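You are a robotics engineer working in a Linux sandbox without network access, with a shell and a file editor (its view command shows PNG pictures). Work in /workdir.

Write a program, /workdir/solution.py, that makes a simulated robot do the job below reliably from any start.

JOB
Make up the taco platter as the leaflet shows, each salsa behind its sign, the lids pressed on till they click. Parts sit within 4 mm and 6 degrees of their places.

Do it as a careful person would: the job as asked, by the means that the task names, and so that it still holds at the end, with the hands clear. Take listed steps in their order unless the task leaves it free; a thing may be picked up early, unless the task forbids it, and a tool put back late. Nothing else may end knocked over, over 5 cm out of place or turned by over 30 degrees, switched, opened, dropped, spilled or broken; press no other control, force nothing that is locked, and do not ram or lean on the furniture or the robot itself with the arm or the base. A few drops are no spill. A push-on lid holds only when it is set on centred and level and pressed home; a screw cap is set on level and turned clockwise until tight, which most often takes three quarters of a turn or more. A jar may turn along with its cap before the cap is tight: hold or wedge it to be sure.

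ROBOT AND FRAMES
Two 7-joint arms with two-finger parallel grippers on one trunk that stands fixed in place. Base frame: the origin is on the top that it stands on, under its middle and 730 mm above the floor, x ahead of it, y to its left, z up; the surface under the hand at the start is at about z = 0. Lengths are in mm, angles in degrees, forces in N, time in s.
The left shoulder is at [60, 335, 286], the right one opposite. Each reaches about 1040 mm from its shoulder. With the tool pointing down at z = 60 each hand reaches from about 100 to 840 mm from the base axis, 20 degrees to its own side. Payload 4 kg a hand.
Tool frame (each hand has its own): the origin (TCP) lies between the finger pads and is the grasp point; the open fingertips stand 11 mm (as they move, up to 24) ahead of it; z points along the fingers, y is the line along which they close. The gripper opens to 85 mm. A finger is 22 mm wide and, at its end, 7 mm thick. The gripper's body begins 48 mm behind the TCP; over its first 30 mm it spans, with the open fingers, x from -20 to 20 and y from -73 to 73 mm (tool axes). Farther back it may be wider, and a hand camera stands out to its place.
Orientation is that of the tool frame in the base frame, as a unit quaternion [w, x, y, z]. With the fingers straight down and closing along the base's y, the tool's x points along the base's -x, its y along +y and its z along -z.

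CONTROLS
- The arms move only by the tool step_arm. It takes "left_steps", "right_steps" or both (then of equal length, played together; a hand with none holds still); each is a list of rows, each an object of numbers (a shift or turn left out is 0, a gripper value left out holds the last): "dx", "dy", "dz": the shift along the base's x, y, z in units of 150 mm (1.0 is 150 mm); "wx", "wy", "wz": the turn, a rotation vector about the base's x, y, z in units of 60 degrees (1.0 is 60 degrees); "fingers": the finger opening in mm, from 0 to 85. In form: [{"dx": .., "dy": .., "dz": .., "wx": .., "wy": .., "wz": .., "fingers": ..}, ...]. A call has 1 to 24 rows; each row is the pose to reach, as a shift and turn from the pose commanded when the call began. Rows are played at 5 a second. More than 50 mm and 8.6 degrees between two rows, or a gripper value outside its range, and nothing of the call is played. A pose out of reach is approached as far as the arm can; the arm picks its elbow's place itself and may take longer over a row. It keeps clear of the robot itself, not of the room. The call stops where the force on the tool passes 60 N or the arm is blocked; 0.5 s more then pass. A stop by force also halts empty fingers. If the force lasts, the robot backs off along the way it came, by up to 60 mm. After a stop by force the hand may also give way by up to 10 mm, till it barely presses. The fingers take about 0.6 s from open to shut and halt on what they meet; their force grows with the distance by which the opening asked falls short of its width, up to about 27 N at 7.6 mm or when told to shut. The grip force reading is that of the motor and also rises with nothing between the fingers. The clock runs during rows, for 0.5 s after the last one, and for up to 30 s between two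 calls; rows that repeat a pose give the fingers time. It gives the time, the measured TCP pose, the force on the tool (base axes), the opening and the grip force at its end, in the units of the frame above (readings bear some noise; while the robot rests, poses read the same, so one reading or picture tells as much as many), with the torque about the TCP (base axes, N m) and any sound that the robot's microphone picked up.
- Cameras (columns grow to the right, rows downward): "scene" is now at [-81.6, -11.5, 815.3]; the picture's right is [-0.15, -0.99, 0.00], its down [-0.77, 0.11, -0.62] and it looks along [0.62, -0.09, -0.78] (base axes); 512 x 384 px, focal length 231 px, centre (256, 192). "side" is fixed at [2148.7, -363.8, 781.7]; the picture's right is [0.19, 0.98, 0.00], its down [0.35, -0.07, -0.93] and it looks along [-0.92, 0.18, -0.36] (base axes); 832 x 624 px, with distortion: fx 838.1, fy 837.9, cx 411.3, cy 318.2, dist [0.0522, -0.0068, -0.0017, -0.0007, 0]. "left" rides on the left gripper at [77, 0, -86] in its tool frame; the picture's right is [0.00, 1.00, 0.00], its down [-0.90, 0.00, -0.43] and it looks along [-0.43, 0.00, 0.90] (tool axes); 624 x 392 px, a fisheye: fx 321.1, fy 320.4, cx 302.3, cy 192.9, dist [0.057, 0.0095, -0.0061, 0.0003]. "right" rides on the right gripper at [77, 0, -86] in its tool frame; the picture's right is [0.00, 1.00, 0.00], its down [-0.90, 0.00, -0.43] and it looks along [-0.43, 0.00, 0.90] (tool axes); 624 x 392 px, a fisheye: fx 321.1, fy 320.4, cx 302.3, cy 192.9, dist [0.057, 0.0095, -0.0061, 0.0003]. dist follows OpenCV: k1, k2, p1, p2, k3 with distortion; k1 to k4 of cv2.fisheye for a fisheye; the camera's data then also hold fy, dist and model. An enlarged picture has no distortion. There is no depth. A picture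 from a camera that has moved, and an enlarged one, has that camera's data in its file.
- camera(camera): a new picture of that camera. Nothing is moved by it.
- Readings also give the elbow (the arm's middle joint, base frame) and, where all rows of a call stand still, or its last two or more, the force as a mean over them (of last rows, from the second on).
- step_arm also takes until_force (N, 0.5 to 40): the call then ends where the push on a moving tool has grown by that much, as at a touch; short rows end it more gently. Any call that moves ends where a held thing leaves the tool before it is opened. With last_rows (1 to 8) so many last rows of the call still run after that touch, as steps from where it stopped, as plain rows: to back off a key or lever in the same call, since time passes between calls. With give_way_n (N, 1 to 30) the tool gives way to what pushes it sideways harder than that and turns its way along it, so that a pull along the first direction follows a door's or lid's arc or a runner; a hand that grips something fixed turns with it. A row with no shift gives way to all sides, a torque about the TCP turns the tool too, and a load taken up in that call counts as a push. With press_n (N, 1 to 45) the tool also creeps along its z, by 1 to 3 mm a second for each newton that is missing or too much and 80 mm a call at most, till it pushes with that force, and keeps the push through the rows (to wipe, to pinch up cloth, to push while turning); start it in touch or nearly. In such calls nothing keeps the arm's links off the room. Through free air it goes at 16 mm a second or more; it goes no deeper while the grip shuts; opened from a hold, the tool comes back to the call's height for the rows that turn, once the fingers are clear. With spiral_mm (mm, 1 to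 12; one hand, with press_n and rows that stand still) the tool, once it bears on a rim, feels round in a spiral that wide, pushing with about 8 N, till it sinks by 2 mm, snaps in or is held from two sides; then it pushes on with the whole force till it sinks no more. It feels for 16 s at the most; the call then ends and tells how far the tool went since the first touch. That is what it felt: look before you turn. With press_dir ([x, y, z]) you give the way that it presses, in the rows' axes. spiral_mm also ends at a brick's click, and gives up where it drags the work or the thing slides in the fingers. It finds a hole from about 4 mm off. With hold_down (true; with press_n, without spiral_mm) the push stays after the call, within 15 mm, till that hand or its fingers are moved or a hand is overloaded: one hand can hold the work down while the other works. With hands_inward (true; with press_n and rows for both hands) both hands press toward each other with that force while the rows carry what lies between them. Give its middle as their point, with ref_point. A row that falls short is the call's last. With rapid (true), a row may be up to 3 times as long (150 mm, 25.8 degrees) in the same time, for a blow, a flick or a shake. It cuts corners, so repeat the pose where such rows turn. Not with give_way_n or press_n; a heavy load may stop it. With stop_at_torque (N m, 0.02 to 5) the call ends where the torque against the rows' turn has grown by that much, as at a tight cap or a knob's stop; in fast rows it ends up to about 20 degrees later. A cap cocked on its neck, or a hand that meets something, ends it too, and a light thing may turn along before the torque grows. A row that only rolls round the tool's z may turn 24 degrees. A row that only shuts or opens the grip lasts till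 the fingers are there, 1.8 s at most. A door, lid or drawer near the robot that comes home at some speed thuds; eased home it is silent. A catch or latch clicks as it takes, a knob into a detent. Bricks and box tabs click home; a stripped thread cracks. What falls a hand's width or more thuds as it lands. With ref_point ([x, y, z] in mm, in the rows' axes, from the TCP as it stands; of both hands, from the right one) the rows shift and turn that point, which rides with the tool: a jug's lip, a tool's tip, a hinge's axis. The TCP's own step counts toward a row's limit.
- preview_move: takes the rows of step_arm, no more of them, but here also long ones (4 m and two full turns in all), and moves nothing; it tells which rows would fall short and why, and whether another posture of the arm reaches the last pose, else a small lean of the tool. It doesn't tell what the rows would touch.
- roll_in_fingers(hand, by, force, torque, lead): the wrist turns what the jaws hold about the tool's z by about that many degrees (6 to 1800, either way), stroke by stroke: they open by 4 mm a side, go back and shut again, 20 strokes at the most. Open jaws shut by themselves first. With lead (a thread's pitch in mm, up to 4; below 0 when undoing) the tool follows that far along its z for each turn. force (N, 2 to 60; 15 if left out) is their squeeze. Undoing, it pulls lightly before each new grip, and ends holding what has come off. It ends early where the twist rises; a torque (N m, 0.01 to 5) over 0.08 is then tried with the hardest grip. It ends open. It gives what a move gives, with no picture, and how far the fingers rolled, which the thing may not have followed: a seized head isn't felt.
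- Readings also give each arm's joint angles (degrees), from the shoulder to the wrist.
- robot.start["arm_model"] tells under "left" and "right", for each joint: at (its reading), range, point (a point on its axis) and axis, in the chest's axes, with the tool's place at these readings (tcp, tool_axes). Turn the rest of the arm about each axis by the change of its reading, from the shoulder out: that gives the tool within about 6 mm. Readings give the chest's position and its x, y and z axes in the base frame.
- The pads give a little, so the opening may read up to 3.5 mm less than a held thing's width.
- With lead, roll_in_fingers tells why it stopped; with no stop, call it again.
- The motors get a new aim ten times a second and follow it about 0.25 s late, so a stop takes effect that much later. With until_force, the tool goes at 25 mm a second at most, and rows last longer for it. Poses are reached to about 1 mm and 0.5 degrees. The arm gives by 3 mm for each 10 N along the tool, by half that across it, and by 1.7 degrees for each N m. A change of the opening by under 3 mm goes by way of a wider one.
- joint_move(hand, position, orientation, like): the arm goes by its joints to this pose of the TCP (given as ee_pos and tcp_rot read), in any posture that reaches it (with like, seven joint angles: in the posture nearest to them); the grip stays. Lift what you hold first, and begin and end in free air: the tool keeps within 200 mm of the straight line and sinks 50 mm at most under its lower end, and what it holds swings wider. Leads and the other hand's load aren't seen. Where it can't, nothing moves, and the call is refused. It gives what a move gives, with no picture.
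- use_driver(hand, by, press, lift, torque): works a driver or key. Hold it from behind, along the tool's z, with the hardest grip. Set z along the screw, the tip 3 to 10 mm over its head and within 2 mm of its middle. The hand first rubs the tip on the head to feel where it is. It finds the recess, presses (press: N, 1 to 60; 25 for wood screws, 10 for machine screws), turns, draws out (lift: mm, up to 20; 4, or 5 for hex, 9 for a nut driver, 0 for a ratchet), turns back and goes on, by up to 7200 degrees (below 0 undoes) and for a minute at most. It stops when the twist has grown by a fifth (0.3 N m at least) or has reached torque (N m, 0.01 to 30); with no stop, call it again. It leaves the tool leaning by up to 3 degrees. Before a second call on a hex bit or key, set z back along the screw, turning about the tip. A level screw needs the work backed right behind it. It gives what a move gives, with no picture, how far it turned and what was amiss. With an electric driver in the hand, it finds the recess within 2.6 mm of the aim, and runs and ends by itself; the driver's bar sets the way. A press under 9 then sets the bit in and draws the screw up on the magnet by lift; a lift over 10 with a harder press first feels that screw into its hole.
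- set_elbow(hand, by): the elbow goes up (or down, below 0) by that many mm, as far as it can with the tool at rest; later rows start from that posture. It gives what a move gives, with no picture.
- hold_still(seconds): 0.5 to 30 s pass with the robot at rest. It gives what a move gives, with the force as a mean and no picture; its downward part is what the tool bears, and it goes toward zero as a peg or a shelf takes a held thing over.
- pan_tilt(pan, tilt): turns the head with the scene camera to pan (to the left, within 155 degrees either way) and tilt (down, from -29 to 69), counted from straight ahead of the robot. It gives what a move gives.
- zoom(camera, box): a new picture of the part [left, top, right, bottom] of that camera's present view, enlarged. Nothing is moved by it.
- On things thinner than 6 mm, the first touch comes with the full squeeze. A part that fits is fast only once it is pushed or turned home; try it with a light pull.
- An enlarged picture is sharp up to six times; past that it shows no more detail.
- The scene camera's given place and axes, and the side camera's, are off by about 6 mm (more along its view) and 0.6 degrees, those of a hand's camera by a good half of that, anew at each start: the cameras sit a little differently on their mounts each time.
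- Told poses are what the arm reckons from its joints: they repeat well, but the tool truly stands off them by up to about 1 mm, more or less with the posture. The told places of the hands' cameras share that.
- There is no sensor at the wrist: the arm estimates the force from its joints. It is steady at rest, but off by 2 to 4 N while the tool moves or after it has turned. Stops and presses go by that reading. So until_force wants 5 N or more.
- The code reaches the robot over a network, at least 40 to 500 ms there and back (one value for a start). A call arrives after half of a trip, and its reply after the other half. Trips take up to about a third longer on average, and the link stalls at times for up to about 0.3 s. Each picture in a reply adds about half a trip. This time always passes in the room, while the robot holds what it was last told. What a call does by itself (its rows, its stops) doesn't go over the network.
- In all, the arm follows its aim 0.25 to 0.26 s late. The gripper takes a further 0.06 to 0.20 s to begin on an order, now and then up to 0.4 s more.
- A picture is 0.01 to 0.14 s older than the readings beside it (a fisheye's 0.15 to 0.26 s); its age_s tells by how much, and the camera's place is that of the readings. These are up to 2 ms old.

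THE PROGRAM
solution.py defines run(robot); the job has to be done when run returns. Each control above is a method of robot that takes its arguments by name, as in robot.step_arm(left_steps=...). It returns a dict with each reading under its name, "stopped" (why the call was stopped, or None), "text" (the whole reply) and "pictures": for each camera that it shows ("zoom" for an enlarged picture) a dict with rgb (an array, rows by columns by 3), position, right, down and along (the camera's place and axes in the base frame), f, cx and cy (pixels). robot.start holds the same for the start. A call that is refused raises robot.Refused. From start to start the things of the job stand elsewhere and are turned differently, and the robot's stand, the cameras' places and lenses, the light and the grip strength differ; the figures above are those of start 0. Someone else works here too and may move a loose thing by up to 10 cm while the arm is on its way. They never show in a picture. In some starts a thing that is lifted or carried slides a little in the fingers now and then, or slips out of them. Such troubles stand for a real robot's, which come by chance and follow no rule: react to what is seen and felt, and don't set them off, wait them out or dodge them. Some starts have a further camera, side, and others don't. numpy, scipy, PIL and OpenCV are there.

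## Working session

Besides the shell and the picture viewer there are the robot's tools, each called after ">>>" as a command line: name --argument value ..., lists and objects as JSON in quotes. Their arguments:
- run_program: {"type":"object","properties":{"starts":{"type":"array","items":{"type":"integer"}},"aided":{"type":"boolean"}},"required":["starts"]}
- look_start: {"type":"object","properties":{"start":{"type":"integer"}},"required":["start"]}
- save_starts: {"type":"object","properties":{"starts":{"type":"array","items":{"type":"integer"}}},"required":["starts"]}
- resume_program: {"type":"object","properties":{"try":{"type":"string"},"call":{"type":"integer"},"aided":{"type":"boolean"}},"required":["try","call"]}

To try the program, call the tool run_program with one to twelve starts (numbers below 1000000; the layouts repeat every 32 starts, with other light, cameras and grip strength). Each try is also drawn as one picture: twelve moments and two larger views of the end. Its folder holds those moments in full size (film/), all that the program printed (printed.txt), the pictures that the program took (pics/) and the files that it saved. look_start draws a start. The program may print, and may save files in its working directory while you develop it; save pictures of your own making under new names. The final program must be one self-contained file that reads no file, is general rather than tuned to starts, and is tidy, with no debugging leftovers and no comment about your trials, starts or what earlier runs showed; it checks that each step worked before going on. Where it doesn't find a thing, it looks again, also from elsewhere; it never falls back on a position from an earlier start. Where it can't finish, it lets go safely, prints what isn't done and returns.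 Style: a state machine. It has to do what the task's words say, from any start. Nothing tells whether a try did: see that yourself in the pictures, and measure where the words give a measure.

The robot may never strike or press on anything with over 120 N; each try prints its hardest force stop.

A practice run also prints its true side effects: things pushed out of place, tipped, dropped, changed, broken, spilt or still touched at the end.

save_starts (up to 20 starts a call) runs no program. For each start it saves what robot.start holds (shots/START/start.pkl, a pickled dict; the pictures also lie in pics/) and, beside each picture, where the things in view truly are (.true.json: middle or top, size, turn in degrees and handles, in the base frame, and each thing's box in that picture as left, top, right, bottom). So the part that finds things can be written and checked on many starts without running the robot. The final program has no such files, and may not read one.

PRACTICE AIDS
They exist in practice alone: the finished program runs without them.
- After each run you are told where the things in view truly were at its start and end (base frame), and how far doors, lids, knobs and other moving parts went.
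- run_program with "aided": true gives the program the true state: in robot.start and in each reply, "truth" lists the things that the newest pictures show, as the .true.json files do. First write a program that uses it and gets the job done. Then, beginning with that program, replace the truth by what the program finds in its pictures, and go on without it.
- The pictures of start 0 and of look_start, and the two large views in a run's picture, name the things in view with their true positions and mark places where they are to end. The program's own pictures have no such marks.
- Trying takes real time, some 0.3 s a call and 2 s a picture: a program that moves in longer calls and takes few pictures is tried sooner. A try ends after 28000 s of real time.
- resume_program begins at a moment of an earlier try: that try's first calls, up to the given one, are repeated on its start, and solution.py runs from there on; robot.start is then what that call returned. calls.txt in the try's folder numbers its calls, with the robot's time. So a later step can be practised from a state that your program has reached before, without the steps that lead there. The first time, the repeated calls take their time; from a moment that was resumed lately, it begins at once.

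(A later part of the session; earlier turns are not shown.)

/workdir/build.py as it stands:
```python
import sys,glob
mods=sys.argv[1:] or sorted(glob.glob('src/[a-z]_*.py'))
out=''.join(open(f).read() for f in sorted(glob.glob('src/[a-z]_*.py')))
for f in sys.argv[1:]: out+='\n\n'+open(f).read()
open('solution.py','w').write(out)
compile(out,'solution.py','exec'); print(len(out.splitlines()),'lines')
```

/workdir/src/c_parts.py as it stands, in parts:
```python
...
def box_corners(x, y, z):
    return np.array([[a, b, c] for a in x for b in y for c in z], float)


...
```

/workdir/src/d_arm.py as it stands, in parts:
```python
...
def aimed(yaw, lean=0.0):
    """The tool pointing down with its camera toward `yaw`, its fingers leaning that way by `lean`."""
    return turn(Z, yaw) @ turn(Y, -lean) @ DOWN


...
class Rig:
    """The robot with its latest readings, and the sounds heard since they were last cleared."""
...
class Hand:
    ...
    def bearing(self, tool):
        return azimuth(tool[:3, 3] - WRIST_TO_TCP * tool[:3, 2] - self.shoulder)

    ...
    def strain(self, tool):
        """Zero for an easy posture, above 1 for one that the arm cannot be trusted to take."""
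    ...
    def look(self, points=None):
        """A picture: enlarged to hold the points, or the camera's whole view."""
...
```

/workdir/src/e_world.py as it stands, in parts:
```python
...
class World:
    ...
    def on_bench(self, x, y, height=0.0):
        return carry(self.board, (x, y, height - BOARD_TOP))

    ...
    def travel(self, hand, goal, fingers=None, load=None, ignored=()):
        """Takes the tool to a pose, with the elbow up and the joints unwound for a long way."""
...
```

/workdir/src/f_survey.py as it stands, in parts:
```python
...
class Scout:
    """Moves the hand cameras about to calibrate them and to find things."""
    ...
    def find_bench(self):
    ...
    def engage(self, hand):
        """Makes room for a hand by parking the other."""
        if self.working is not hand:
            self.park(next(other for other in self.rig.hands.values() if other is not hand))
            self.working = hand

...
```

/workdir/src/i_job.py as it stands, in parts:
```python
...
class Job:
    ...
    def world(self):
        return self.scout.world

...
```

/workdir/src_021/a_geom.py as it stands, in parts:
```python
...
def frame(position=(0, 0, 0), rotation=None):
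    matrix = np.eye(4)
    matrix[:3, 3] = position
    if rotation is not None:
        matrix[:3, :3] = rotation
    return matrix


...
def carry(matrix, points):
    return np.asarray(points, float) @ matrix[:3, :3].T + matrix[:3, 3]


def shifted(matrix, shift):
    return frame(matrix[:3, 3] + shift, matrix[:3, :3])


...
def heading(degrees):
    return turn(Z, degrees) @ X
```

>>> run_program --starts '[35,38,44,45,50,62]' --aided true

```text
start 35: the program ran to its end; ended at 922 s after 483 calls; force stops 0; side effects: none; picture: runs/023_start35/film.png
truly, at the start (base frame, mm): serving board middle [715.0, -75.0, 28.0], turned 90.0 degrees; steel taco rack middle [447.0, -408.0, 26.0], turned 139.0 degrees; black salsa rail middle [530.0, -75.0, 19.0], turned 90.0 degrees; beef taco middle [740.0, -525.0, 38.0], turned -72.0 degrees; beef taco middle [755.0, -395.0, 38.0], turned 90.0 degrees; beef taco middle [755.0, -315.0, 38.0], turned 90.0 degrees; lime half middle [613.0, -518.0, 24.0], turned 151.0 degrees; lime half middle [654.0, -372.0, 24.0], turned -100.0 degrees; red salsa cup middle [827.0, 338.0, 33.0], turned -146.0 degrees; red salsa sign middle [700.0, 340.0, 34.0], turned 90.0 degrees; green salsa cup middle [827.0, 149.0, 33.0], turned -60.0 degrees; green salsa sign middle [550.0, 340.0, 34.0], turned 90.0 degrees; orange salsa cup middle [781.0, 426.0, 21.0], turned -91.0 degrees; orange salsa sign middle [775.0, 340.0, 34.0], turned 90.0 degrees; white salsa cup middle [735.0, 248.0, 33.0], turned 160.0 degrees; white salsa sign middle [625.0, 340.0, 34.0], turned 90.0 degrees
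truly, at the end (base frame, mm): serving board middle [715.0, -75.0, 28.0], turned 90.0 degrees; steel taco rack middle [667.0, -117.0, 44.0], turned 90.0 degrees; black salsa rail middle [767.0, -75.0, 35.0], turned 90.0 degrees; beef taco middle [667.0, -184.0, 57.0], turned -90.0 degrees; beef taco middle [668.0, -117.0, 57.0], turned 90.0 degrees; beef taco middle [667.0, -51.0, 57.0], turned 90.0 degrees; lime half middle [635.0, 53.0, 40.0], turned -164.0 degrees; lime half middle [697.0, 54.0, 40.0], turned -70.0 degrees; red salsa cup middle [768.0, -187.0, 49.0], turned -175.0 degrees; red salsa sign middle [814.0, -186.0, 50.0], turned 90.0 degrees; green salsa cup middle [768.0, -111.0, 49.0], turned -74.0 degrees; green salsa sign middle [814.0, -112.0, 50.0], turned 90.0 degrees; orange salsa cup middle [767.0, -37.0, 49.0], turned 179.0 degrees; orange salsa sign middle [814.0, -38.0, 50.0], turned 90.0 degrees; white salsa cup middle [767.0, 36.0, 49.0], turned 130.0 degrees; white salsa sign middle [815.0, 35.0, 50.0], turned 90.0 degrees
The white sign is off its place.
The white sign is off its place.
white sign @ 461: Setback in CHOOSE: no hand can bring the white sign to its place.
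The white sign is off its place.
white sign @ 471: Setback in CHOOSE: no hand can bring the white sign to its place.
The white sign is off its place.
Not done: white sign.
t 922 calls 483 cpu 66 real 1165 MB 345

start 38: the program ran to its end; ended at 841 s after 582 calls; force stops 0; side effects: none; picture: runs/023_start38/film.png
truly, at the start (base frame, mm): serving board middle [615.0, -75.0, 28.0], turned 90.0 degrees; steel taco rack middle [386.0, -447.0, 28.0], turned -115.0 degrees; black salsa rail middle [428.0, -101.0, 19.0], turned -89.0 degrees; beef taco middle [670.0, -530.0, 38.0], turned -92.0 degrees; beef taco middle [655.0, -395.0, 38.0], turned 90.0 degrees; beef taco middle [655.0, -315.0, 38.0], turned 90.0 degrees; lime half middle [563.0, -507.0, 24.0], turned 121.0 degrees; lime half middle [530.0, -380.0, 24.0], turned 90.0 degrees; red salsa cup middle [603.0, 237.0, 33.0], turned 128.0 degrees; red salsa sign middle [600.0, 340.0, 34.0], turned 90.0 degrees; green salsa cup middle [731.0, 343.0, 33.0], turned 51.0 degrees; green salsa sign middle [450.0, 340.0, 34.0], turned 90.0 degrees; orange salsa cup middle [529.0, 429.0, 21.0], turned -105.0 degrees; orange salsa sign middle [675.0, 340.0, 34.0], turned 90.0 degrees; white salsa cup middle [625.0, 421.0, 21.0], turned -7.0 degrees; white salsa sign middle [525.0, 340.0, 34.0], turned 90.0 degrees
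truly, at the end (base frame, mm): serving board middle [615.0, -75.0, 28.0], turned 90.0 degrees; steel taco rack middle [567.0, -117.0, 44.0], turned -90.0 degrees; black salsa rail middle [668.0, -75.0, 35.0], turned -90.0 degrees; beef taco middle [567.0, -183.0, 57.0], turned -90.0 degrees; beef taco middle [567.0, -117.0, 57.0], turned 90.0 degrees; beef taco middle [568.0, -51.0, 57.0], turned 90.0 degrees; lime half middle [535.0, 53.0, 40.0], turned -178.0 degrees; lime half middle [598.0, 54.0, 40.0], turned 120.0 degrees; red salsa cup middle [669.0, -185.0, 49.0], turned 99.0 degrees; red salsa sign middle [715.0, -185.0, 50.0], turned 90.0 degrees; green salsa cup middle [669.0, -113.0, 49.0], turned 7.0 degrees; green salsa sign middle [715.0, -112.0, 50.0], turned 90.0 degrees; orange salsa cup middle [669.0, -38.0, 49.0], turned 45.0 degrees; orange salsa sign middle [715.0, -37.0, 50.0], turned 90.0 degrees; white salsa cup middle [668.0, 35.0, 49.0], turned 142.0 degrees; white salsa sign middle [715.0, 36.0, 50.0], turned 90.0 degrees
lid of the orange cup @ 338: Setback in PUT: the lid does not go into its place.
The orange sign is off its place and is set anew.
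The red sign is off its place.
The platter is made up.
t 840 calls 582 cpu 76 real 1205 MB 345

start 44: the program ran to its end; ended at 880 s after 497 calls; force stops 0; side effects: none; picture: runs/023_start44/film.png
truly, at the start (base frame, mm): serving board middle [615.0, 25.0, 28.0], turned 90.0 degrees; steel taco rack middle [357.0, -253.0, 27.0], turned 4.0 degrees; black salsa rail middle [430.0, 25.0, 19.0], turned 90.0 degrees; beef taco middle [644.0, -481.0, 16.0], turned -103.0 degrees; beef taco middle [655.0, -295.0, 38.0], turned 90.0 degrees; beef taco middle [655.0, -215.0, 38.0], turned 90.0 degrees; lime half middle [460.0, -373.0, 24.0], turned -178.0 degrees; lime half middle [539.0, -371.0, 24.0], turned 96.0 degrees; red salsa cup middle [605.0, 260.0, 33.0], turned 90.0 degrees; red salsa sign middle [600.0, 440.0, 34.0], turned 90.0 degrees; green salsa cup middle [722.0, 290.0, 33.0], turned 142.0 degrees; green salsa sign middle [450.0, 440.0, 34.0], turned 90.0 degrees; orange salsa cup middle [332.0, 482.0, 24.0], turned -89.0 degrees; orange salsa sign middle [675.0, 440.0, 34.0], turned 90.0 degrees; white salsa cup middle [618.0, 533.0, 21.0], turned 131.0 degrees; white salsa sign middle [525.0, 440.0, 34.0], turned 90.0 degrees
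truly, at the end (base frame, mm): serving board middle [615.0, 25.0, 28.0], turned 90.0 degrees; steel taco rack middle [567.0, -18.0, 44.0], turned -90.0 degrees; black salsa rail middle [668.0, 25.0, 35.0], turned 90.0 degrees; beef taco middle [430.0, -175.0, 28.0], turned -1.0 degrees; beef taco middle [567.0, -17.0, 57.0], turned 90.0 degrees; beef taco middle [567.0, 49.0, 57.0], turned 90.0 degrees; lime half middle [460.0, -373.0, 24.0], turned -178.0 degrees; lime half middle [539.0, -371.0, 24.0], turned 96.0 degrees; red salsa cup middle [605.0, 260.0, 33.0], turned 90.0 degrees; red salsa sign middle [600.0, 440.0, 34.0], turned 90.0 degrees; green salsa cup middle [722.0, 290.0, 33.0], turned 142.0 degrees; green salsa sign middle [450.0, 440.0, 34.0], turned 90.0 degrees; orange salsa cup middle [332.0, 482.0, 24.0], turned -89.0 degrees; orange salsa sign middle [675.0, 440.0, 34.0], turned 90.0 degrees; white salsa cup middle [618.0, 533.0, 21.0], turned 131.0 degrees; white salsa sign middle [525.0, 440.0, 34.0], turned 90.0 degrees
taco 3 @ 173: Setback in ROLL: the taco did not stay upright.
taco 3 @ 200: Setback in SEARCH: the taco is not in sight.
taco 3 @ 224: Setback in SEARCH: the taco is not in sight.
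taco 3 @ 242: Setback in SEARCH: the taco is not in sight.
taco 3 @ 298: Setback in ROLL: the taco did not stay upright.
taco 3 @ 335: Setback in ROLL: the taco did not stay upright.
taco 3 @ 387: Setback in ROLL: the taco did not stay upright.
taco 3 @ 424: Setback in ROLL: the taco did not stay upright.
taco 3 @ 461: Setback in ROLL: the taco did not stay upright.
taco 3 @ 494: Setback in ROLL: the taco did not stay upright.
Not done: taco 3, lime 1, lime 2, red cup, green cup, orange cup, white cup, lid of the red cup, lid of the green cup, lid of the orange cup, lid of the white cup, red sign, green sign, orange sign, white sign.
t 880 calls 497 cpu 123 real 1124 MB 350

start 45: the program ran to its end; ended at 416 s after 215 calls; force stops 0; side effects: none; picture: runs/023_start45/film.png
truly, at the start (base frame, mm): serving board middle [665.0, -25.0, 28.0], turned 90.0 degrees; steel taco rack middle [390.0, -393.0, 25.0], turned -42.0 degrees; black salsa rail middle [480.0, -25.0, 19.0], turned 90.0 degrees; beef taco middle [687.0, -539.0, 16.0], turned -62.0 degrees; beef taco middle [705.0, -345.0, 38.0], turned 90.0 degrees; beef taco middle [705.0, -265.0, 38.0], turned 90.0 degrees; lime half middle [587.0, -251.0, 24.0], turned -140.0 degrees; lime half middle [775.0, -435.0, 24.0], turned -43.0 degrees; red salsa cup middle [392.0, 354.0, 21.0], turned 113.0 degrees; red salsa sign middle [650.0, 390.0, 34.0], turned 90.0 degrees; green salsa cup middle [585.0, 482.0, 21.0], turned 124.0 degrees; green salsa sign middle [500.0, 390.0, 34.0], turned 90.0 degrees; orange salsa cup middle [678.0, 277.0, 33.0], turned 76.0 degrees; orange salsa sign middle [725.0, 390.0, 34.0], turned 90.0 degrees; white salsa cup middle [776.0, 459.0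, 26.0], turned 165.0 degrees; white salsa sign middle [575.0, 390.0, 34.0], turned 90.0 degrees
truly, at the end (base frame, mm): serving board middle [665.0, -25.0, 28.0], turned 90.0 degrees; steel taco rack middle [617.0, -67.0, 44.0], turned -90.0 degrees; black salsa rail middle [718.0, -25.0, 35.0], turned 90.0 degrees; beef taco middle [687.0, -539.0, 16.0], turned -62.0 degrees; beef taco middle [617.0, -67.0, 57.0], turned 90.0 degrees; beef taco middle [616.0, -1.0, 57.0], turned 90.0 degrees; lime half middle [587.0, -251.0, 24.0], turned -140.0 degrees; lime half middle [775.0, -435.0, 24.0], turned -43.0 degrees; red salsa cup middle [392.0, 354.0, 21.0], turned 113.0 degrees; red salsa sign middle [650.0, 390.0, 34.0], turned 90.0 degrees; green salsa cup middle [585.0, 482.0, 21.0], turned 124.0 degrees; green salsa sign middle [500.0, 390.0, 34.0], turned 90.0 degrees; orange salsa cup middle [678.0, 277.0, 33.0], turned 76.0 degrees; orange salsa sign middle [725.0, 390.0, 34.0], turned 90.0 degrees; white salsa cup middle [776.0, 459.0, 26.0], turned 165.0 degrees; white salsa sign middle [575.0, 390.0, 34.0], turned 90.0 degrees
taco 3 @ 133: Setback in APPROACH: no room for the right hand.
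taco 3 @ 141: Setback in APPROACH: no room for the right hand.
taco 3 @ 148: Setback in APPROACH: no room for the right hand.
taco 3 @ 158: Setback in APPROACH: no room for the right hand.
taco 3 @ 167: Setback in APPROACH: no room for the right hand.
taco 3 @ 176: Setback in APPROACH: no room for the right hand.
taco 3 @ 185: Setback in APPROACH: no room for the right hand.
taco 3 @ 194: Setback in APPROACH: no room for the right hand.
taco 3 @ 203: Setback in APPROACH: no room for the right hand.
taco 3 @ 212: Setback in APPROACH: no room for the right hand.
Not done: taco 3, lime 1, lime 2, red cup, green cup, orange cup, white cup, lid of the red cup, lid of the green cup, lid of the orange cup, lid of the white cup, red sign, green sign, orange sign, white sign.
t 415 calls 215 cpu 83 real 577 MB 356

start 50: the program ran to its end; ended at 1030 s after 582 calls; force stops 0; side effects: none; picture: runs/023_start50/film.png
truly, at the start (base frame, mm): serving board middle [615.0, -25.0, 28.0], turned 90.0 degrees; steel taco rack middle [367.0, -381.0, 27.0], turned -96.0 degrees; black salsa rail middle [430.0, -25.0, 19.0], turned 90.0 degrees; beef taco middle [655.0, -425.0, 38.0], turned 90.0 degrees; beef taco middle [655.0, -345.0, 38.0], turned 90.0 degrees; beef taco middle [655.0, -265.0, 38.0], turned 90.0 degrees; lime half middle [519.0, -329.0, 24.0], turned -116.0 degrees; lime half middle [604.0, -524.0, 12.0], turned 38.0 degrees; red salsa cup middle [350.0, 277.0, 21.0], turned 106.0 degrees; red salsa sign middle [600.0, 390.0, 34.0], turned 90.0 degrees; green salsa cup middle [721.0, 194.0, 33.0], turned 123.0 degrees; green salsa sign middle [450.0, 390.0, 34.0], turned 90.0 degrees; orange salsa cup middle [399.0, 484.0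, 24.0], turned 178.0 degrees; orange salsa sign middle [675.0, 390.0, 34.0], turned 90.0 degrees; white salsa cup middle [725.0, 307.0, 33.0], turned 45.0 degrees; white salsa sign middle [525.0, 390.0, 34.0], turned 90.0 degrees
truly, at the end (base frame, mm): serving board middle [615.0, -25.0, 28.0], turned 90.0 degrees; steel taco rack middle [566.0, -66.0, 44.0], turned -90.0 degrees; black salsa rail middle [668.0, -25.0, 35.0], turned 90.0 degrees; beef taco middle [567.0, -132.0, 57.0], turned 90.0 degrees; beef taco middle [566.0, -66.0, 57.0], turned 90.0 degrees; beef taco middle [566.0, 2.0, 57.0], turned 90.0 degrees; lime half middle [597.0, 103.0, 40.0], turned -64.0 degrees; lime half middle [534.0, 104.0, 40.0], turned 23.0 degrees; red salsa cup middle [668.0, -136.0, 49.0], turned 166.0 degrees; red salsa sign middle [600.0, 390.0, 34.0], turned 90.0 degrees; green salsa cup middle [669.0, -62.0, 49.0], turned 93.0 degrees; green salsa sign middle [450.0, 390.0, 34.0], turned 90.0 degrees; orange salsa cup middle [399.0, 484.0, 24.0], turned 178.0 degrees; orange salsa sign middle [675.0, 390.0, 34.0], turned 90.0 degrees; white salsa cup middle [725.0, 307.0, 33.0], turned 45.0 degrees; white salsa sign middle [525.0, 390.0, 34.0], turned 90.0 degrees
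rack @ 82: Setback in SEARCH: the rack is not in sight.
rack @ 102: Setback in SEARCH: the rack is not in sight.
lime 1 @ 235: Setback in TAKE: the lime is not between the fingers.
orange cup @ 332: Setback in APPROACH: the orange cup is not seen where it was.
Second look: the orange cup is not seen where it was.
Second look: the orange cup is not seen where it was.
orange cup @ 357: Setback in SEARCH: the orange cup is not in sight.
Second look: the orange cup is not seen where it was.
orange cup @ 378: Setback in SEARCH: the orange cup is not in sight.
orange cup @ 407: Setback in APPROACH: the orange cup is not seen where it was.
orange cup @ 439: Setback in APPROACH: the orange cup is not seen where it was.
Second look: the orange cup is not seen where it was.
orange cup @ 463: Setback in SEARCH: the orange cup is not in sight.
orange cup @ 492: Setback in APPROACH: the orange cup is not seen where it was.
Second look: the orange cup is not seen where it was.
orange cup @ 526: Setback in APPROACH: the orange cup is not seen where it was.
Second look: the orange cup is not seen where it was.
orange cup @ 550: Setback in SEARCH: the orange cup is not in sight.
orange cup @ 579: Setback in APPROACH: the orange cup is not seen where it was.
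Not done: orange cup, white cup, lid of the red cup, lid of the green cup, lid of the orange cup, lid of the white cup, red sign, green sign, orange sign, white sign.
t 1030 calls 582 cpu 178 real 1400 MB 349

start 62: the program ran to its end; ended at 1245 s after 632 calls; force stops 0; side effects: none; picture: runs/023_start62/film.png
truly, at the start (base frame, mm): serving board middle [665.0, -125.0, 28.0], turned 90.0 degrees; steel taco rack middle [480.0, -450.0, 28.0], turned 90.0 degrees; black salsa rail middle [480.0, -125.0, 19.0], turned 90.0 degrees; beef taco middle [688.0, -603.0, 35.0], turned 30.0 degrees; beef taco middle [705.0, -445.0, 38.0], turned 90.0 degrees; beef taco middle [705.0, -365.0, 38.0], turned 90.0 degrees; lime half middle [563.0, -477.0, 24.0], turned 78.0 degrees; lime half middle [581.0, -379.0, 24.0], turned 1.0 degrees; red salsa cup middle [755.0, 370.0, 21.0], turned 22.0 degrees; red salsa sign middle [650.0, 290.0, 34.0], turned 90.0 degrees; green salsa cup middle [642.0, 122.0, 33.0], turned -167.0 degrees; green salsa sign middle [500.0, 290.0, 34.0], turned 90.0 degrees; orange salsa cup middle [381.0, 327.0, 24.0], turned 128.0 degrees; orange salsa sign middle [725.0, 290.0, 34.0], turned 90.0 degrees; white salsa cup middle [740.0, 198.0, 33.0], turned 90.0 degrees; white salsa sign middle [575.0, 290.0, 34.0], turned 90.0 degrees
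truly, at the end (base frame, mm): serving board middle [665.0, -125.0, 28.0], turned 90.0 degrees; steel taco rack middle [617.0, -167.0, 44.0], turned 90.0 degrees; black salsa rail middle [718.0, -124.0, 35.0], turned 90.0 degrees; beef taco middle [618.0, -233.0, 57.0], turned -90.0 degrees; beef taco middle [617.0, -167.0, 57.0], turned 90.0 degrees; beef taco middle [617.0, -100.0, 57.0], turned 90.0 degrees; lime half middle [585.0, 4.0, 40.0], turned 123.0 degrees; lime half middle [647.0, 4.0, 40.0], turned 30.0 degrees; red salsa cup middle [717.0, -236.0, 49.0], turned -37.0 degrees; red salsa sign middle [765.0, -236.0, 50.0], turned 90.0 degrees; green salsa cup middle [719.0, -160.0, 49.0], turned 178.0 degrees; green salsa sign middle [602.0, 203.0, 14.0], turned 90.0 degrees; orange salsa cup middle [718.0, -88.0, 49.0], turned 73.0 degrees; orange salsa sign middle [725.0, 290.0, 34.0], turned 90.0 degrees; white salsa cup middle [717.0, -12.0, 49.0], turned 75.0 degrees; white salsa sign middle [575.0, 290.0, 34.0], turned 90.0 degrees
orange cup @ 220: Setback in APPROACH: the right arm fell short.
orange cup @ 233: Setback in APPROACH: the orange cup is not seen where it was.
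orange cup @ 253: Setback in TAKE: the left arm was stopped (stopped in row 8 (left hand): the held thing left the tool; the commanded pose is now the measured one).
green sign @ 436: Setback in PUT: the left arm was stopped (stopped in row 9 (left hand): the held thing left the tool; the commanded pose is now the measured one).
Second look: the green sign is not seen where it was.
Second look: the green sign is not seen where it was.
green sign @ 460: Setback in SEARCH: the green sign is not in sight.
Second look: the green sign is not seen where it was.
Second look: the green sign is not seen where it was.
green sign @ 482: Setback in SEARCH: the green sign is not in sight.
Second look: the green sign is not seen where it was.
green sign @ 504: Setback in SEARCH: the green sign is not in sight.
Second look: the green sign is not seen where it was.
Second look: the green sign is not seen where it was.
green sign @ 524: Setback in SEARCH: the green sign is not in sight.
Second look: the green sign is not seen where it was.
Second look: the green sign is not seen where it was.
green sign @ 545: Setback in SEARCH: the green sign is not in sight.
Second look: the green sign is not seen where it was.
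green sign @ 567: Setback in SEARCH: the green sign is not in sight.
Second look: the green sign is not seen where it was.
Second look: the green sign is not seen where it was.
green sign @ 587: Setback in SEARCH: the green sign is not in sight.
Second look: the green sign is not seen where it was.
Second look: the green sign is not seen where it was.
green sign @ 608: Setback in SEARCH: the green sign is not in sight.
Second look: the green sign is not seen where it was.
Second look: the green sign is not seen where it was.
green sign @ 630: Setback in SEARCH: the green sign is not in sight.
Not done: green sign, orange sign, white sign.
t 1245 calls 632 cpu 131 real 1598 MB 345
```

```bash
cd /workdir; grep -h "  board" runs/023_*/dbg.txt | awk '!s[$0]++' | cut -c1-170; echo; grep -n -A45 "white sign cpu" runs/023_start35/dbg.txt | head -60 | cut -c1-150
```

```text
  board [716.  -74.9  28. ] ['red', 'green', 'orange', 'white'] [array([-2.4, -3.8, -3.5]), array([-4.3, -0.3, -2.4])] [ 0.84 -0.51  0.  ]
  board [616.1 -76.3  28. ] ['red', 'green', 'orange', 'white'] [array([ 4.5, -2.6,  8.3]), array([0.8, 0.6, 2.1])] [ 0.48 -2.2   0.  ]
  board [615.1  25.3  28. ] ['red', 'green', 'orange', 'white'] [array([ 3.3, -1.5, -9.4]), array([-2.7, -3. , -1.2])] [-0.68 -0.45  0.  ]
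  board [665.  -25.6  28. ] ['red', 'green', 'orange', 'white'] [array([3.1, 2.6, 7.8]), array([-4.8, -0.6, -0.8])] [ 0.22 -0.42  0.  ]
  board [614.6 -25.4  28. ] ['red', 'green', 'orange', 'white'] [array([-1.6,  0.7, -4.8]), array([-0.6,  0.3,  0.4])] [-0.48 -0.9   0.  ]
  board [ 666.  -124.3   28. ] ['red', 'green', 'orange', 'white'] [array([-1.2,  1.7,  1.3]), array([-1.2, -2.8,  3.5])] [ 1.15 -0.32  0.  ]

307:CHOOSE @ 428 t 800 white sign cpu 0.1
308-APPROACH @ 428 t 800
309-  measure 430 white sign [ 0.5 -0.3 -0.   0.  -0.  -0. ] merit 0.54 | white salsa sign d=[ 0.9  0.6 -0.1] tilt 0.0/0
310-  measure 433 white sign [-0.1 -0.  -0.   0.  -0.  -0. ] merit 0.52 | white salsa sign d=[ 0.8  0.6 -0.1] tilt 0.0/0
311-TAKE @ 433 t 808
312-  grip left lean 32.0 cost 4.9 0.0 0.0 9.0 9.0 white sign
313-  width 50.2 30.6
314-PUT @ 438 t 818
315-  load 440 [ 0.1  0.2 -0.  -0.1  0.2  0. ] sup 0.99 | white salsa sign d=[ 1.   0.1 -0.1] tilt 0.2/0
316-  place [ 0.5 -0.4  0.5  0.  -0.   0.1] [ 0.91 92.  ]
317-  load 442 [-0.   0.1 -0.  -0.   0.   0. ] sup 0.99 | white salsa sign d=[ 0.6 -0.4  0.1] tilt 0.3/0
318-  place [ 0.6 -0.4  0.6  0.  -0.   0. ] [ 0.53 59.  ]
319-  seated [-0.1 -0.5 -0.7] [-0.8  0.7  1.1] [-0.1 -0.5 -0.7]  True
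320-RELEASE @ 444 t 829
321-  measure 447 white sign [ 0.  -0.3 -0.   0.   0.2  0.1] merit 0.54 | white salsa sign d=[0.4 0.5 0.6] tilt 0.2/0
322-CHOOSE @ 447 t 832 None cpu 0.0
323-INSPECT @ 447 t 832
324-  measure 450 taco [-0.2  0.2  0.2 -0.3  0.2 -0. ] merit 0.38 | beef taco d=[ 0.6 -0.1 -0.4] tilt 0.3/0
325-  measure 450 taco [-0.2  0.3  0.2  0.1  0.2 -0. ] merit 0.37 | beef taco d=[ 1.2  0.4 -0.2] tilt 0.2/0
326-  measure 450 red sign [ 0.   0.5  0.   0.  -0.3  0.1] merit 0.37 | red salsa sign d=[ 1.4  0.4 -0. ] tilt 0.4/0
327-  measure 450 green sign [ 0.  -0.3  0.  -0.   0.1 -0.1] merit 0.43 | green salsa sign d=[1.1 0.  0.4] tilt 0.5/0
328-  measure 453 taco [-0.1  0.   0.   0.1  0.1  0. ] merit 0.43 | beef taco d=[ 1.2  0.4 -0.6] tilt 0.1/0
329-  measure 453 lime [-0.2 -0.2  0.2 -0.4 -0.6 -0. ] merit 0.49 | lime half d=[0.5 0.4 1.1] tilt 1.2/0
330-  measure 453 lime [-0.4  0.1  0.   0.1  0.3  0. ] merit 0.54 | lime half d=[0.9 0.5 0.1] tilt 0.2/0
331-  measure 453 orange sign [ 0.   0.3  0.   0.  -0.3  0.2] merit 0.37 | orange salsa sign d=[1.2 0.2 0.1] tilt 0.2/0
332-  measure 453 white sign [0. 0. 0. 0. 0. 0.] merit -0.15 | white salsa sign d=[0.4 0.5 0.6] tilt 0.2/0
333:CHOOSE @ 453 t 847 white sign cpu 0.0
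334-SEARCH @ 453 t 847
335-  measure 455 white sign [-0.  -0.8 -0.   0.   0.8  0.2] merit 0.54 | white salsa sign d=[ 0.1  0.5 -0. ] tilt 0.8/0
336-  board [716.  -74.9  28. ] ['red', 'green', 'orange', 'white'] [array([-2.4, -3.8, -3.5]), array([-4.3, -0.3, -2.4])] [ 0.84 -0.51  0.  ]
337-    white sign [815.  36.  50.] 1 | white salsa sign d=[ 0.1  0.5 -0. ] tilt 0.8/0
338:CHOOSE @ 455 t 851 white sign cpu 0.0
339-CHOOSE @ 455 t 851 None cpu 0.0
340-INSPECT @ 455 t 851
341-  measure 458 taco [ 0.  -0.1 -0.  -0.1 -0.1  0. ] merit 0.36 | beef taco d=[ 0.6 -0.1 -0.5] tilt 0.4/0
342-  measure 458 taco [ 0.   0.  -0.   0.1 -0.   0. ] merit 0.39 | beef taco d=[ 1.3  0.4 -0.2] tilt 0.3/0
343-  measure 458 red sign [-0.  0.  0. -0. -0.  0.] merit 0.33 | red salsa sign d=[ 1.3  0.4 -0. ] tilt 0.4/0
344-  measure 458 green sign [-0. -0. -0.  0. -0.  0.] merit 0.39 | green salsa sign d=[ 1.1 -0.   0.4] tilt 0.5/0
345-  measure 461 taco [-0.  0. -0.  0.  0.  0.] merit 0.43 | beef taco d=[ 1.2  0.4 -0.6] tilt 0.2/0
346-  measure 461 lime [-0.  -0.  -0.  -0.1  0.1 -0. ] merit 0.43 | lime half d=[0.5 0.4 1.1] tilt 1.1/0
347-  measure 461 lime [-0.  0. -0.  0.  0.  0.] merit 0.53 | lime half d=[0.9 0.5 0.1] tilt 0.3/0
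348-  measure 461 orange sign [ 0.   0.1  0.   0.  -0.  -0. ] merit 0.41 | orange salsa sign d=[1.2 0.3 0.1] tilt 0.2/0
349-  measure 461 white sign [  0.4 -23.2   0.1  -0.   -0.8  -0.5] merit 0.07 | white salsa sign d=[  0.3 -22.7   0. ] tilt 0.0/0
350-  SETBACK no hand can bring the white sign to its place
351:CHOOSE @ 461 t 866 white sign cpu 0.3
352-RECOVER @ 461 t 866
353-SEARCH @ 463 t 872
354-  measure 465 white sign [ 0.  -1.1 -0.   0.   1.1  0.2] merit 0.54 | white salsa sign d=[ 0.2  0.2 -0. ] tilt 1.1/0
355-  board [716.  -74.9  28. ] ['red', 'green', 'orange', 'white'] [array([-2.4, -3.8, -3.5]), array([-4.3, -0.3, -2.4])] [ 0.84 -0.51  0.  ]
356-    white sign [815.  35.  50.] 1 | white salsa sign d=[ 0.2  0.2 -0. ] tilt 1.1/0
357:CHOOSE @ 465 t 876 white sign cpu 0.0
358-CHOOSE @ 465 t 876 None cpu 0.0
359-INSPECT @ 465 t 876
360-  measure 468 taco [-0.1  0.1  0.   0.   0.1 -0. ] merit 0.38 | beef taco d=[ 0.5 -0.  -0.4] tilt 0.3/0
361-  measure 468 taco [-0.  -0.   0.  -0.1  0.1 -0. ] merit 0.37 | beef taco d=[ 1.2  0.4 -0.2] tilt 0.2/0
362-  measure 468 red sign [ 0.  0.  0. -0.  0. -0.] merit 0.33 | red salsa sign d=[ 1.3  0.5 -0. ] tilt 0.4/0
363-  measure 468 green sign [-0.   0.1 -0.  -0.   0.1 -0. ] merit 0.35 | green salsa sign d=[1.1 0.1 0.4] tilt 0.5/0
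364-  measure 471 taco [ 0. -0. -0. -0.  0. -0.] merit 0.44 | beef taco d=[ 1.2  0.4 -0.6] tilt 0.1/0
365-  measure 471 lime [ 0.   0.  -0.   0.1 -0.1 -0. ] merit 0.37 | lime half d=[0.5 0.4 1.1] tilt 1.2/0
366-  measure 471 lime [ 0.  -0.  -0.  -0.1 -0.   0. ] merit 0.54 | lime half d=[0.9 0.5 0.1] tilt 0.3/0
```

```bash
cd /workdir; grep -A42 "lid of the orange cup cpu" runs/023_start38/dbg.txt | head -44 | cut -c1-130; grep -A14 "^INSPECT" runs/023_start38/dbg.txt | head -30 | cut -c1-150; grep -h "measure.*sign" runs/023_start38/dbg.txt | cut -c1-150 | head -14
```

```text
CHOOSE @ 302 t 460 lid of the orange cup cpu 1.6
APPROACH @ 302 t 460
  measure 305 lid [-2.4 -1.  -0.4  0.  -0.1 -0. ] merit 0.42 
  measure 308 lid [ 0.7  0.4 -0.1 -0.   0.  -0. ] merit 0.41 
TAKE @ 308 t 469
  grip left lean 10.0 cost 4.7 0 315 9.0 9.0 lid of the orange cup
  width 58.9 42.5
PUT @ 313 t 478
  load 315 [-0.2 -0.5 -0.3  0.  -0.3 -0. ] sup 0.68 
  place [-1.7  1.6 -1.7 -0.2 -0.1 -0.2] [ 0.46 64.  ]
  load 320 [-0.1 -0.2 -0.2 -0.  -0.2  0. ] sup 0.73 
  place [-2.2  1.6 -0.6 -0.1 -0.1 -0.1] [ 0.17 64.  ]
  load 325 [-0.1 -0.  -0.1 -0.  -0.1  0. ] sup 0.74 
  place [-0.3  1.8 -1.3 -0.1 -0.2 -0.2] [ 0.13 64.  ]
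  load 327 [-0.  -0.  -0.1 -0.  -0.   0. ] sup 0.74 
  place [-0.1  1.8 -1.4 -0.1 -0.2 -0.2] [ 0.13 64.  ]
  load 330 [ 0.1 -0.   0.3 -0.   0.3  0. ] sup 0.70 
  place [-0.1  1.8 -1.5 -0.1 -0.1 -0.2] [ 0.17 64.  ]
  load 335 [ 0.1  0.   0.3 -0.   0.3  0. ] sup 0.70 
  place [-0.   1.9 -1.4 -0.1 -0.1 -0.3] [ 0.14 64.  ]
  SETBACK the lid does not go into its place
RECOVER @ 338 t 502
SEARCH @ 346 t 518
  measure 352 lid [-1.1  1.3 -0.2 -0.   0.  -0. ] merit 0.42 
  board [616.1 -76.3  28. ] ['red', 'green', 'orange', 'white'] [array([ 4.5, -2.6,  8.3]), array([0.8, 0.6, 2.1])] [ 0.48 -2.2   
    lid [ 669. -115.   67.] 0 
    lid [ 669. -188.   68.] 0 
    lid [409. 246.  18.] 0 
    lid [516. 248.  18.] 0 
CHOOSE @ 352 t 525 lid of the orange cup cpu 1.6
APPROACH @ 352 t 525
  measure 355 lid [-0.  -0.4 -0.3 -0.   0.  -0. ] merit 0.25 
  measure 358 lid [-0.4  1.6 -0.1  0.  -0.  -0. ] merit 0.40 
TAKE @ 358 t 535
  grip left lean 21.0 cost 5.9 60 270 9.0 9.0 lid of the orange cup
  width 58.3 38.7
PUT @ 363 t 544
  load 366 [-0.  -0.6 -0.3  0.  -0.1 -0. ] sup 0.58 
  place [-2.1  1.7 -0.6 -0.1  0.  -0.2] [ 0.44 64.  ]
  load 369 [-0.  -0.2 -0.2 -0.  -0.1  0. ] sup 0.66 
  place [-2.4  2.3 -1.4 -0.1 -0.  -0.2] [ 0.43 64.  ]
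  load 374 [-0.1 -0.  -0.1 -0.  -0.   0. ] sup 0.65 
  place [-1.6  2.5 -1.2 -0.1 -0.  -0.2] [ 0.26 64.  ]
  load 377 [-0.   0.  -0.1 -0.  -0.   0. ] sup 0.67 
INSPECT @ 543 t 784
  measure 546 taco [-0.1  0.7 -0.  -0.1 -0.1 -0.1] merit 0.51 | beef taco d=[ 0.6 -1.2 -0.7] tilt 0.2/0
  measure 546 taco [-0.5  1.   0.1  0.   0.1 -0.1] merit 0.36 | beef taco d=[ 0.8 -1.9 -0.8] tilt 0.1/0
  measure 546 red sign [-7.8 -0.5  0.  -0.  -1.6  0.2] merit 0.44 | red salsa sign d=[-2.4 -1.3  0. ] tilt 0.0/9
  measure 546 green sign [-0.   0.3  0.  -0.  -0.5 -0.1] merit 0.52 | green salsa sign d=[ 0.5 -1.6  0.3] tilt 0.5/0
  measure 549 taco [-0.4  1.1  0.2  0.   0.1 -0.1] merit 0.30 | beef taco d=[ 0.6 -1.1 -0.3] tilt 0.1/0
  measure 549 lime [-0.7  0.6  0.4  1.1  0.7  0. ] merit 0.50 | lime half d=[ 0.6 -1.3  1.4] tilt 1.3/0
  measure 549 lime [-0.5  0.5  0.1  0.8  0.9  0. ] merit 0.46 | lime half d=[ 1.5 -1.   0.4] tilt 1.2/0
  measure 549 orange sign [ 0.   1.3  0.  -0.  -1.3  0.2] merit 0.43 | orange salsa sign d=[ 0.4 -1.5  0. ] tilt 0.4/0
  measure 549 white sign [ 1.3 -0.3  2.6  1.  -2.9 -0. ] merit 0.53 | white salsa sign d=[ 1.3 -1.   1.4] tilt 2.9/0
CHOOSE @ 549 t 796 red sign cpu 0.1
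APPROACH @ 549 t 796
  measure 552 red sign [ 0.3 -1.4 -0.1  0.  -0.   0.1] merit 0.53 | red salsa sign d=[-2.2 -2.7 -0.1] tilt 0.0/9
  measure 555 red sign [ 0.5 -0.2 -0.3  0.  -0.  -0. ] merit 0.26 | red salsa sign d=[-1.6 -2.9 -0.4] tilt 0.0/9
TAKE @ 555 t 805
--
INSPECT @ 575 t 828
  measure 577 taco [-0.1 -0.1  0.3  0.   0.3  0.1] merit 0.43 | beef taco d=[ 0.6 -1.3 -0.3] tilt 0.1/0
  measure 577 taco [ 0.1 -0.2  0.   0.1 -0.   0.1] merit 0.35 | beef taco d=[ 0.8 -2.1 -0.8] tilt 0.1/0
  measure 577 red sign [ 0.   0.5  0.  -0.  -1.  -0. ] merit 0.53 | red salsa sign d=[ 0.7 -1.8  0.1] tilt 0.5/0
  measure 577 green sign [-0.   0.   0.  -0.   0.1  0.1] merit 0.51 | green salsa sign d=[ 0.5 -1.6  0.3] tilt 0.6/0
  measure 580 taco [ 0.1  0.  -0.1  0.   0.   0. ] merit 0.29 | beef taco d=[ 0.7 -1.1 -0.4] tilt 0.2/0
  measure 580 lime [ 0.1  0.  -0.   0.1 -0.2  0. ] merit 0.50 | lime half d=[ 0.7 -1.3  1.4] tilt 1.4/0
  measure 580 lime [ 0.1  0.   0.   0.2 -0.1  0. ] merit 0.46 | lime half d=[ 1.6 -1.   0.4] tilt 1.3/0
  measure 580 orange sign [-0.  0.  0. -0. -0. -0.] merit 0.41 | orange salsa sign d=[ 0.3 -1.5  0. ] tilt 0.3/0
  measure 580 white sign [ 1.3 -0.7  0.8 -0.9 -2.   0. ] merit 0.53 | white salsa sign d=[ 1.7 -1.3  2.2] tilt 4.8/0
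FINISH @ 580 t 836
  measure 423 red sign [ 1.2  1.2 11.9 -0.   0.  -0. ] merit 0.42 | red salsa sign d=[ 0.8  1.3 -0. ] tilt 0.0/0
  measure 426 red sign [ 0.2  1.1 -4.4  0.8  0.7  0.1] merit 0.17 | red salsa sign d=[ 1.3  2.1 -4.5] tilt 1.0/0
  measure 442 red sign [ 0.  -0.6 -0.   0.   1.6 -0. ] merit 0.18 | red salsa sign d=[ 6.  -0.8 -0.3] tilt 1.6/9
  measure 444 green sign [ 2.2  1.1 11.9  0.   0.  -0.3] merit 0.37 | green salsa sign d=[ 0.5 -1.  -0. ] tilt 0.0/0
  measure 447 green sign [ -3.1   3.2 -12.   -0.    0.    0. ] merit 0.22 | green salsa sign d=[ -2.6   2.2 -12. ] tilt 0.0/0
  measure 450 green sign [ 1.  -1.6  2.6  0.2 -0.5 -0. ] merit 0.19 | green salsa sign d=[-1.8  0.5 -9.4] tilt 0.5/0
  measure 463 green sign [-0.1  0.1 -0.   0.  -0.  -0.1] merit 0.46 | green salsa sign d=[ 1.4 -0.2 -1.7] tilt 0.3/0
  measure 466 green sign [ 0.1 -2.   0.   0.   0.5  0.2] merit 0.49 | green salsa sign d=[ 1.6 -2.2 -1.7] tilt 0.4/0
  measure 469 green sign [-0.4  0.5  0.1 -0.  -0.2 -0. ] merit 0.44 | green salsa sign d=[ 1.2 -1.7 -1.5] tilt 0.2/0
  measure 484 green sign [ 0.   0.2 -0.  -0.   1.  -0. ] merit 0.51 | green salsa sign d=[ 1.7 -1.9  0.3] tilt 1.0/0
  measure 487 orange sign [-1.1  1.7 -0.  -0.  -0.  -1.7] merit 0.53 | orange salsa sign d=[ 1.4  0.9 -0. ] tilt 0.0/0
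  measure 490 orange sign [-0.9  1.3 -6.6  0.5  0.6  0. ] merit 0.37 | orange salsa sign d=[ 0.8  1.9 -6.7] tilt 0.8/0
  measure 505 orange sign [-0.1 -0.3 -0.   0.  -7.9 -0.3] merit 0.46 | orange salsa sign d=[ 1.5 -0.  -0.8] tilt 7.9/9
  measure 508 orange sign [-6.2 -2.   1.4  0.   7.9  0.1] merit 0.54 | orange salsa sign d=[-1.9 -2.  -0. ] tilt 0.0/9
```

```bash
cd /workdir; cat > t_cal.py <<'E'
def run(robot):
    rig=Rig(robot); sc=Scout(rig); sc.find_bench(); world=sc.world
    for hand in rig.hands.values():
        sc.engage(hand); out=hand.outward
        for x, y, z, yaw, lean in ((-120, 150,245, -135, 0), (-70, -10,245, -75, 0), (-140, -40,245, -10, 18), (-90, 190,245, 55, 0),
                                   (-20,out*100,110,40,10),(40,60,100,0,25),(20,-40,100,-60,15),(-60,out*130,110,-110,0),(-100,0,335,0,0)):
            pose = frame(world.on_bench(x, out * y, z), aimed(out * yaw, lean))
            while hand.strain(pose) > 0.5 and np.linalg.norm(pose[:2, 3] - hand.shoulder[:2]) > 450:
                pose = shifted(pose, -10 * heading(hand.bearing(pose)))
            world.travel(hand, pose, fingers=85)
            hand.look(carry(world.board, box_corners((-115, 115), (-175, 175), (0,))))
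E
python build.py harness.py t_cal.py
```

```text
2254 lines
```

>>> run_program --starts '[38,44,45]' --aided true

```text
start 38: the program ran to its end; ended at 70 s after 44 calls; force stops 0; side effects: none; picture: runs/024_start38/film.png
truly, at the start (base frame, mm): serving board middle [615.0, -75.0, 28.0], turned 90.0 degrees; steel taco rack middle [386.0, -447.0, 28.0], turned -115.0 degrees; black salsa rail middle [428.0, -101.0, 19.0], turned -89.0 degrees; beef taco middle [670.0, -530.0, 38.0], turned -92.0 degrees; beef taco middle [655.0, -395.0, 38.0], turned 90.0 degrees; beef taco middle [655.0, -315.0, 38.0], turned 90.0 degrees; lime half middle [563.0, -507.0, 24.0], turned 121.0 degrees; lime half middle [530.0, -380.0, 24.0], turned 90.0 degrees; red salsa cup middle [603.0, 237.0, 33.0], turned 128.0 degrees; red salsa sign middle [600.0, 340.0, 34.0], turned 90.0 degrees; green salsa cup middle [731.0, 343.0, 33.0], turned 51.0 degrees; green salsa sign middle [450.0, 340.0, 34.0], turned 90.0 degrees; orange salsa cup middle [529.0, 429.0, 21.0], turned -105.0 degrees; orange salsa sign middle [675.0, 340.0, 34.0], turned 90.0 degrees; white salsa cup middle [625.0, 421.0, 21.0], turned -7.0 degrees; white salsa sign middle [525.0, 340.0, 34.0], turned 90.0 degrees
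truly, at the end (base frame, mm): serving board middle [615.0, -75.0, 28.0], turned 90.0 degrees; steel taco rack middle [386.0, -447.0, 28.0], turned -115.0 degrees; black salsa rail middle [428.0, -101.0, 19.0], turned -89.0 degrees; beef taco middle [670.0, -530.0, 38.0], turned -92.0 degrees; beef taco middle [655.0, -395.0, 38.0], turned 90.0 degrees; beef taco middle [655.0, -315.0, 38.0], turned 90.0 degrees; lime half middle [563.0, -507.0, 24.0], turned 121.0 degrees; lime half middle [530.0, -380.0, 24.0], turned 90.0 degrees; red salsa cup middle [603.0, 237.0, 33.0], turned 128.0 degrees; red salsa sign middle [600.0, 340.0, 34.0], turned 90.0 degrees; green salsa cup middle [731.0, 343.0, 33.0], turned 51.0 degrees; green salsa sign middle [450.0, 340.0, 34.0], turned 90.0 degrees; orange salsa cup middle [529.0, 429.0, 21.0], turned -105.0 degrees; orange salsa sign middle [675.0, 340.0, 34.0], turned 90.0 degrees; white salsa cup middle [625.0, 421.0, 21.0], turned -7.0 degrees; white salsa sign middle [525.0, 340.0, 34.0], turned 90.0 degrees

start 44: the program ran to its end; ended at 86 s after 48 calls; force stops 0; side effects: none; picture: runs/024_start44/film.png
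truly, at the start (base frame, mm): serving board middle [615.0, 25.0, 28.0], turned 90.0 degrees; steel taco rack middle [357.0, -253.0, 27.0], turned 4.0 degrees; black salsa rail middle [430.0, 25.0, 19.0], turned 90.0 degrees; beef taco middle [644.0, -481.0, 16.0], turned -103.0 degrees; beef taco middle [655.0, -295.0, 38.0], turned 90.0 degrees; beef taco middle [655.0, -215.0, 38.0], turned 90.0 degrees; lime half middle [460.0, -373.0, 24.0], turned -178.0 degrees; lime half middle [539.0, -371.0, 24.0], turned 96.0 degrees; red salsa cup middle [605.0, 260.0, 33.0], turned 90.0 degrees; red salsa sign middle [600.0, 440.0, 34.0], turned 90.0 degrees; green salsa cup middle [722.0, 290.0, 33.0], turned 142.0 degrees; green salsa sign middle [450.0, 440.0, 34.0], turned 90.0 degrees; orange salsa cup middle [332.0, 482.0, 24.0], turned -89.0 degrees; orange salsa sign middle [675.0, 440.0, 34.0], turned 90.0 degrees; white salsa cup middle [618.0, 533.0, 21.0], turned 131.0 degrees; white salsa sign middle [525.0, 440.0, 34.0], turned 90.0 degrees
truly, at the end (base frame, mm): serving board middle [615.0, 25.0, 28.0], turned 90.0 degrees; steel taco rack middle [357.0, -253.0, 27.0], turned 4.0 degrees; black salsa rail middle [430.0, 25.0, 19.0], turned 90.0 degrees; beef taco middle [644.0, -481.0, 16.0], turned -103.0 degrees; beef taco middle [655.0, -295.0, 38.0], turned 90.0 degrees; beef taco middle [655.0, -215.0, 38.0], turned 90.0 degrees; lime half middle [460.0, -373.0, 24.0], turned -178.0 degrees; lime half middle [539.0, -371.0, 24.0], turned 96.0 degrees; red salsa cup middle [605.0, 260.0, 33.0], turned 90.0 degrees; red salsa sign middle [600.0, 440.0, 34.0], turned 90.0 degrees; green salsa cup middle [722.0, 290.0, 33.0], turned 142.0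 degrees; green salsa sign middle [450.0, 440.0, 34.0], turned 90.0 degrees; orange salsa cup middle [332.0, 482.0, 24.0], turned -89.0 degrees; orange salsa sign middle [675.0, 440.0, 34.0], turned 90.0 degrees; white salsa cup middle [618.0, 533.0, 21.0], turned 131.0 degrees; white salsa sign middle [525.0, 440.0, 34.0], turned 90.0 degrees

start 45: the program ran to its end; ended at 79 s after 44 calls; force stops 0; side effects: none; picture: runs/024_start45/film.png
truly, at the start (base frame, mm): serving board middle [665.0, -25.0, 28.0], turned 90.0 degrees; steel taco rack middle [390.0, -393.0, 25.0], turned -42.0 degrees; black salsa rail middle [480.0, -25.0, 19.0], turned 90.0 degrees; beef taco middle [687.0, -539.0, 16.0], turned -62.0 degrees; beef taco middle [705.0, -345.0, 38.0], turned 90.0 degrees; beef taco middle [705.0, -265.0, 38.0], turned 90.0 degrees; lime half middle [587.0, -251.0, 24.0], turned -140.0 degrees; lime half middle [775.0, -435.0, 24.0], turned -43.0 degrees; red salsa cup middle [392.0, 354.0, 21.0], turned 113.0 degrees; red salsa sign middle [650.0, 390.0, 34.0], turned 90.0 degrees; green salsa cup middle [585.0, 482.0, 21.0], turned 124.0 degrees; green salsa sign middle [500.0, 390.0, 34.0], turned 90.0 degrees; orange salsa cup middle [678.0, 277.0, 33.0], turned 76.0 degrees; orange salsa sign middle [725.0, 390.0, 34.0], turned 90.0 degrees; white salsa cup middle [776.0, 459.0, 26.0], turned 165.0 degrees; white salsa sign middle [575.0, 390.0, 34.0], turned 90.0 degrees
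truly, at the end (base frame, mm): serving board middle [665.0, -25.0, 28.0], turned 90.0 degrees; steel taco rack middle [390.0, -393.0, 25.0], turned -42.0 degrees; black salsa rail middle [480.0, -25.0, 19.0], turned 90.0 degrees; beef taco middle [687.0, -539.0, 16.0], turned -62.0 degrees; beef taco middle [705.0, -345.0, 38.0], turned 90.0 degrees; beef taco middle [705.0, -265.0, 38.0], turned 90.0 degrees; lime half middle [587.0, -251.0, 24.0], turned -140.0 degrees; lime half middle [775.0, -435.0, 24.0], turned -43.0 degrees; red salsa cup middle [392.0, 354.0, 21.0], turned 113.0 degrees; red salsa sign middle [650.0, 390.0, 34.0], turned 90.0 degrees; green salsa cup middle [585.0, 482.0, 21.0], turned 124.0 degrees; green salsa sign middle [500.0, 390.0, 34.0], turned 90.0 degrees; orange salsa cup middle [678.0, 277.0, 33.0], turned 76.0 degrees; orange salsa sign middle [725.0, 390.0, 34.0], turned 90.0 degrees; white salsa cup middle [776.0, 459.0, 26.0], turned 165.0 degrees; white salsa sign middle [575.0, 390.0, 34.0], turned 90.0 degrees
```

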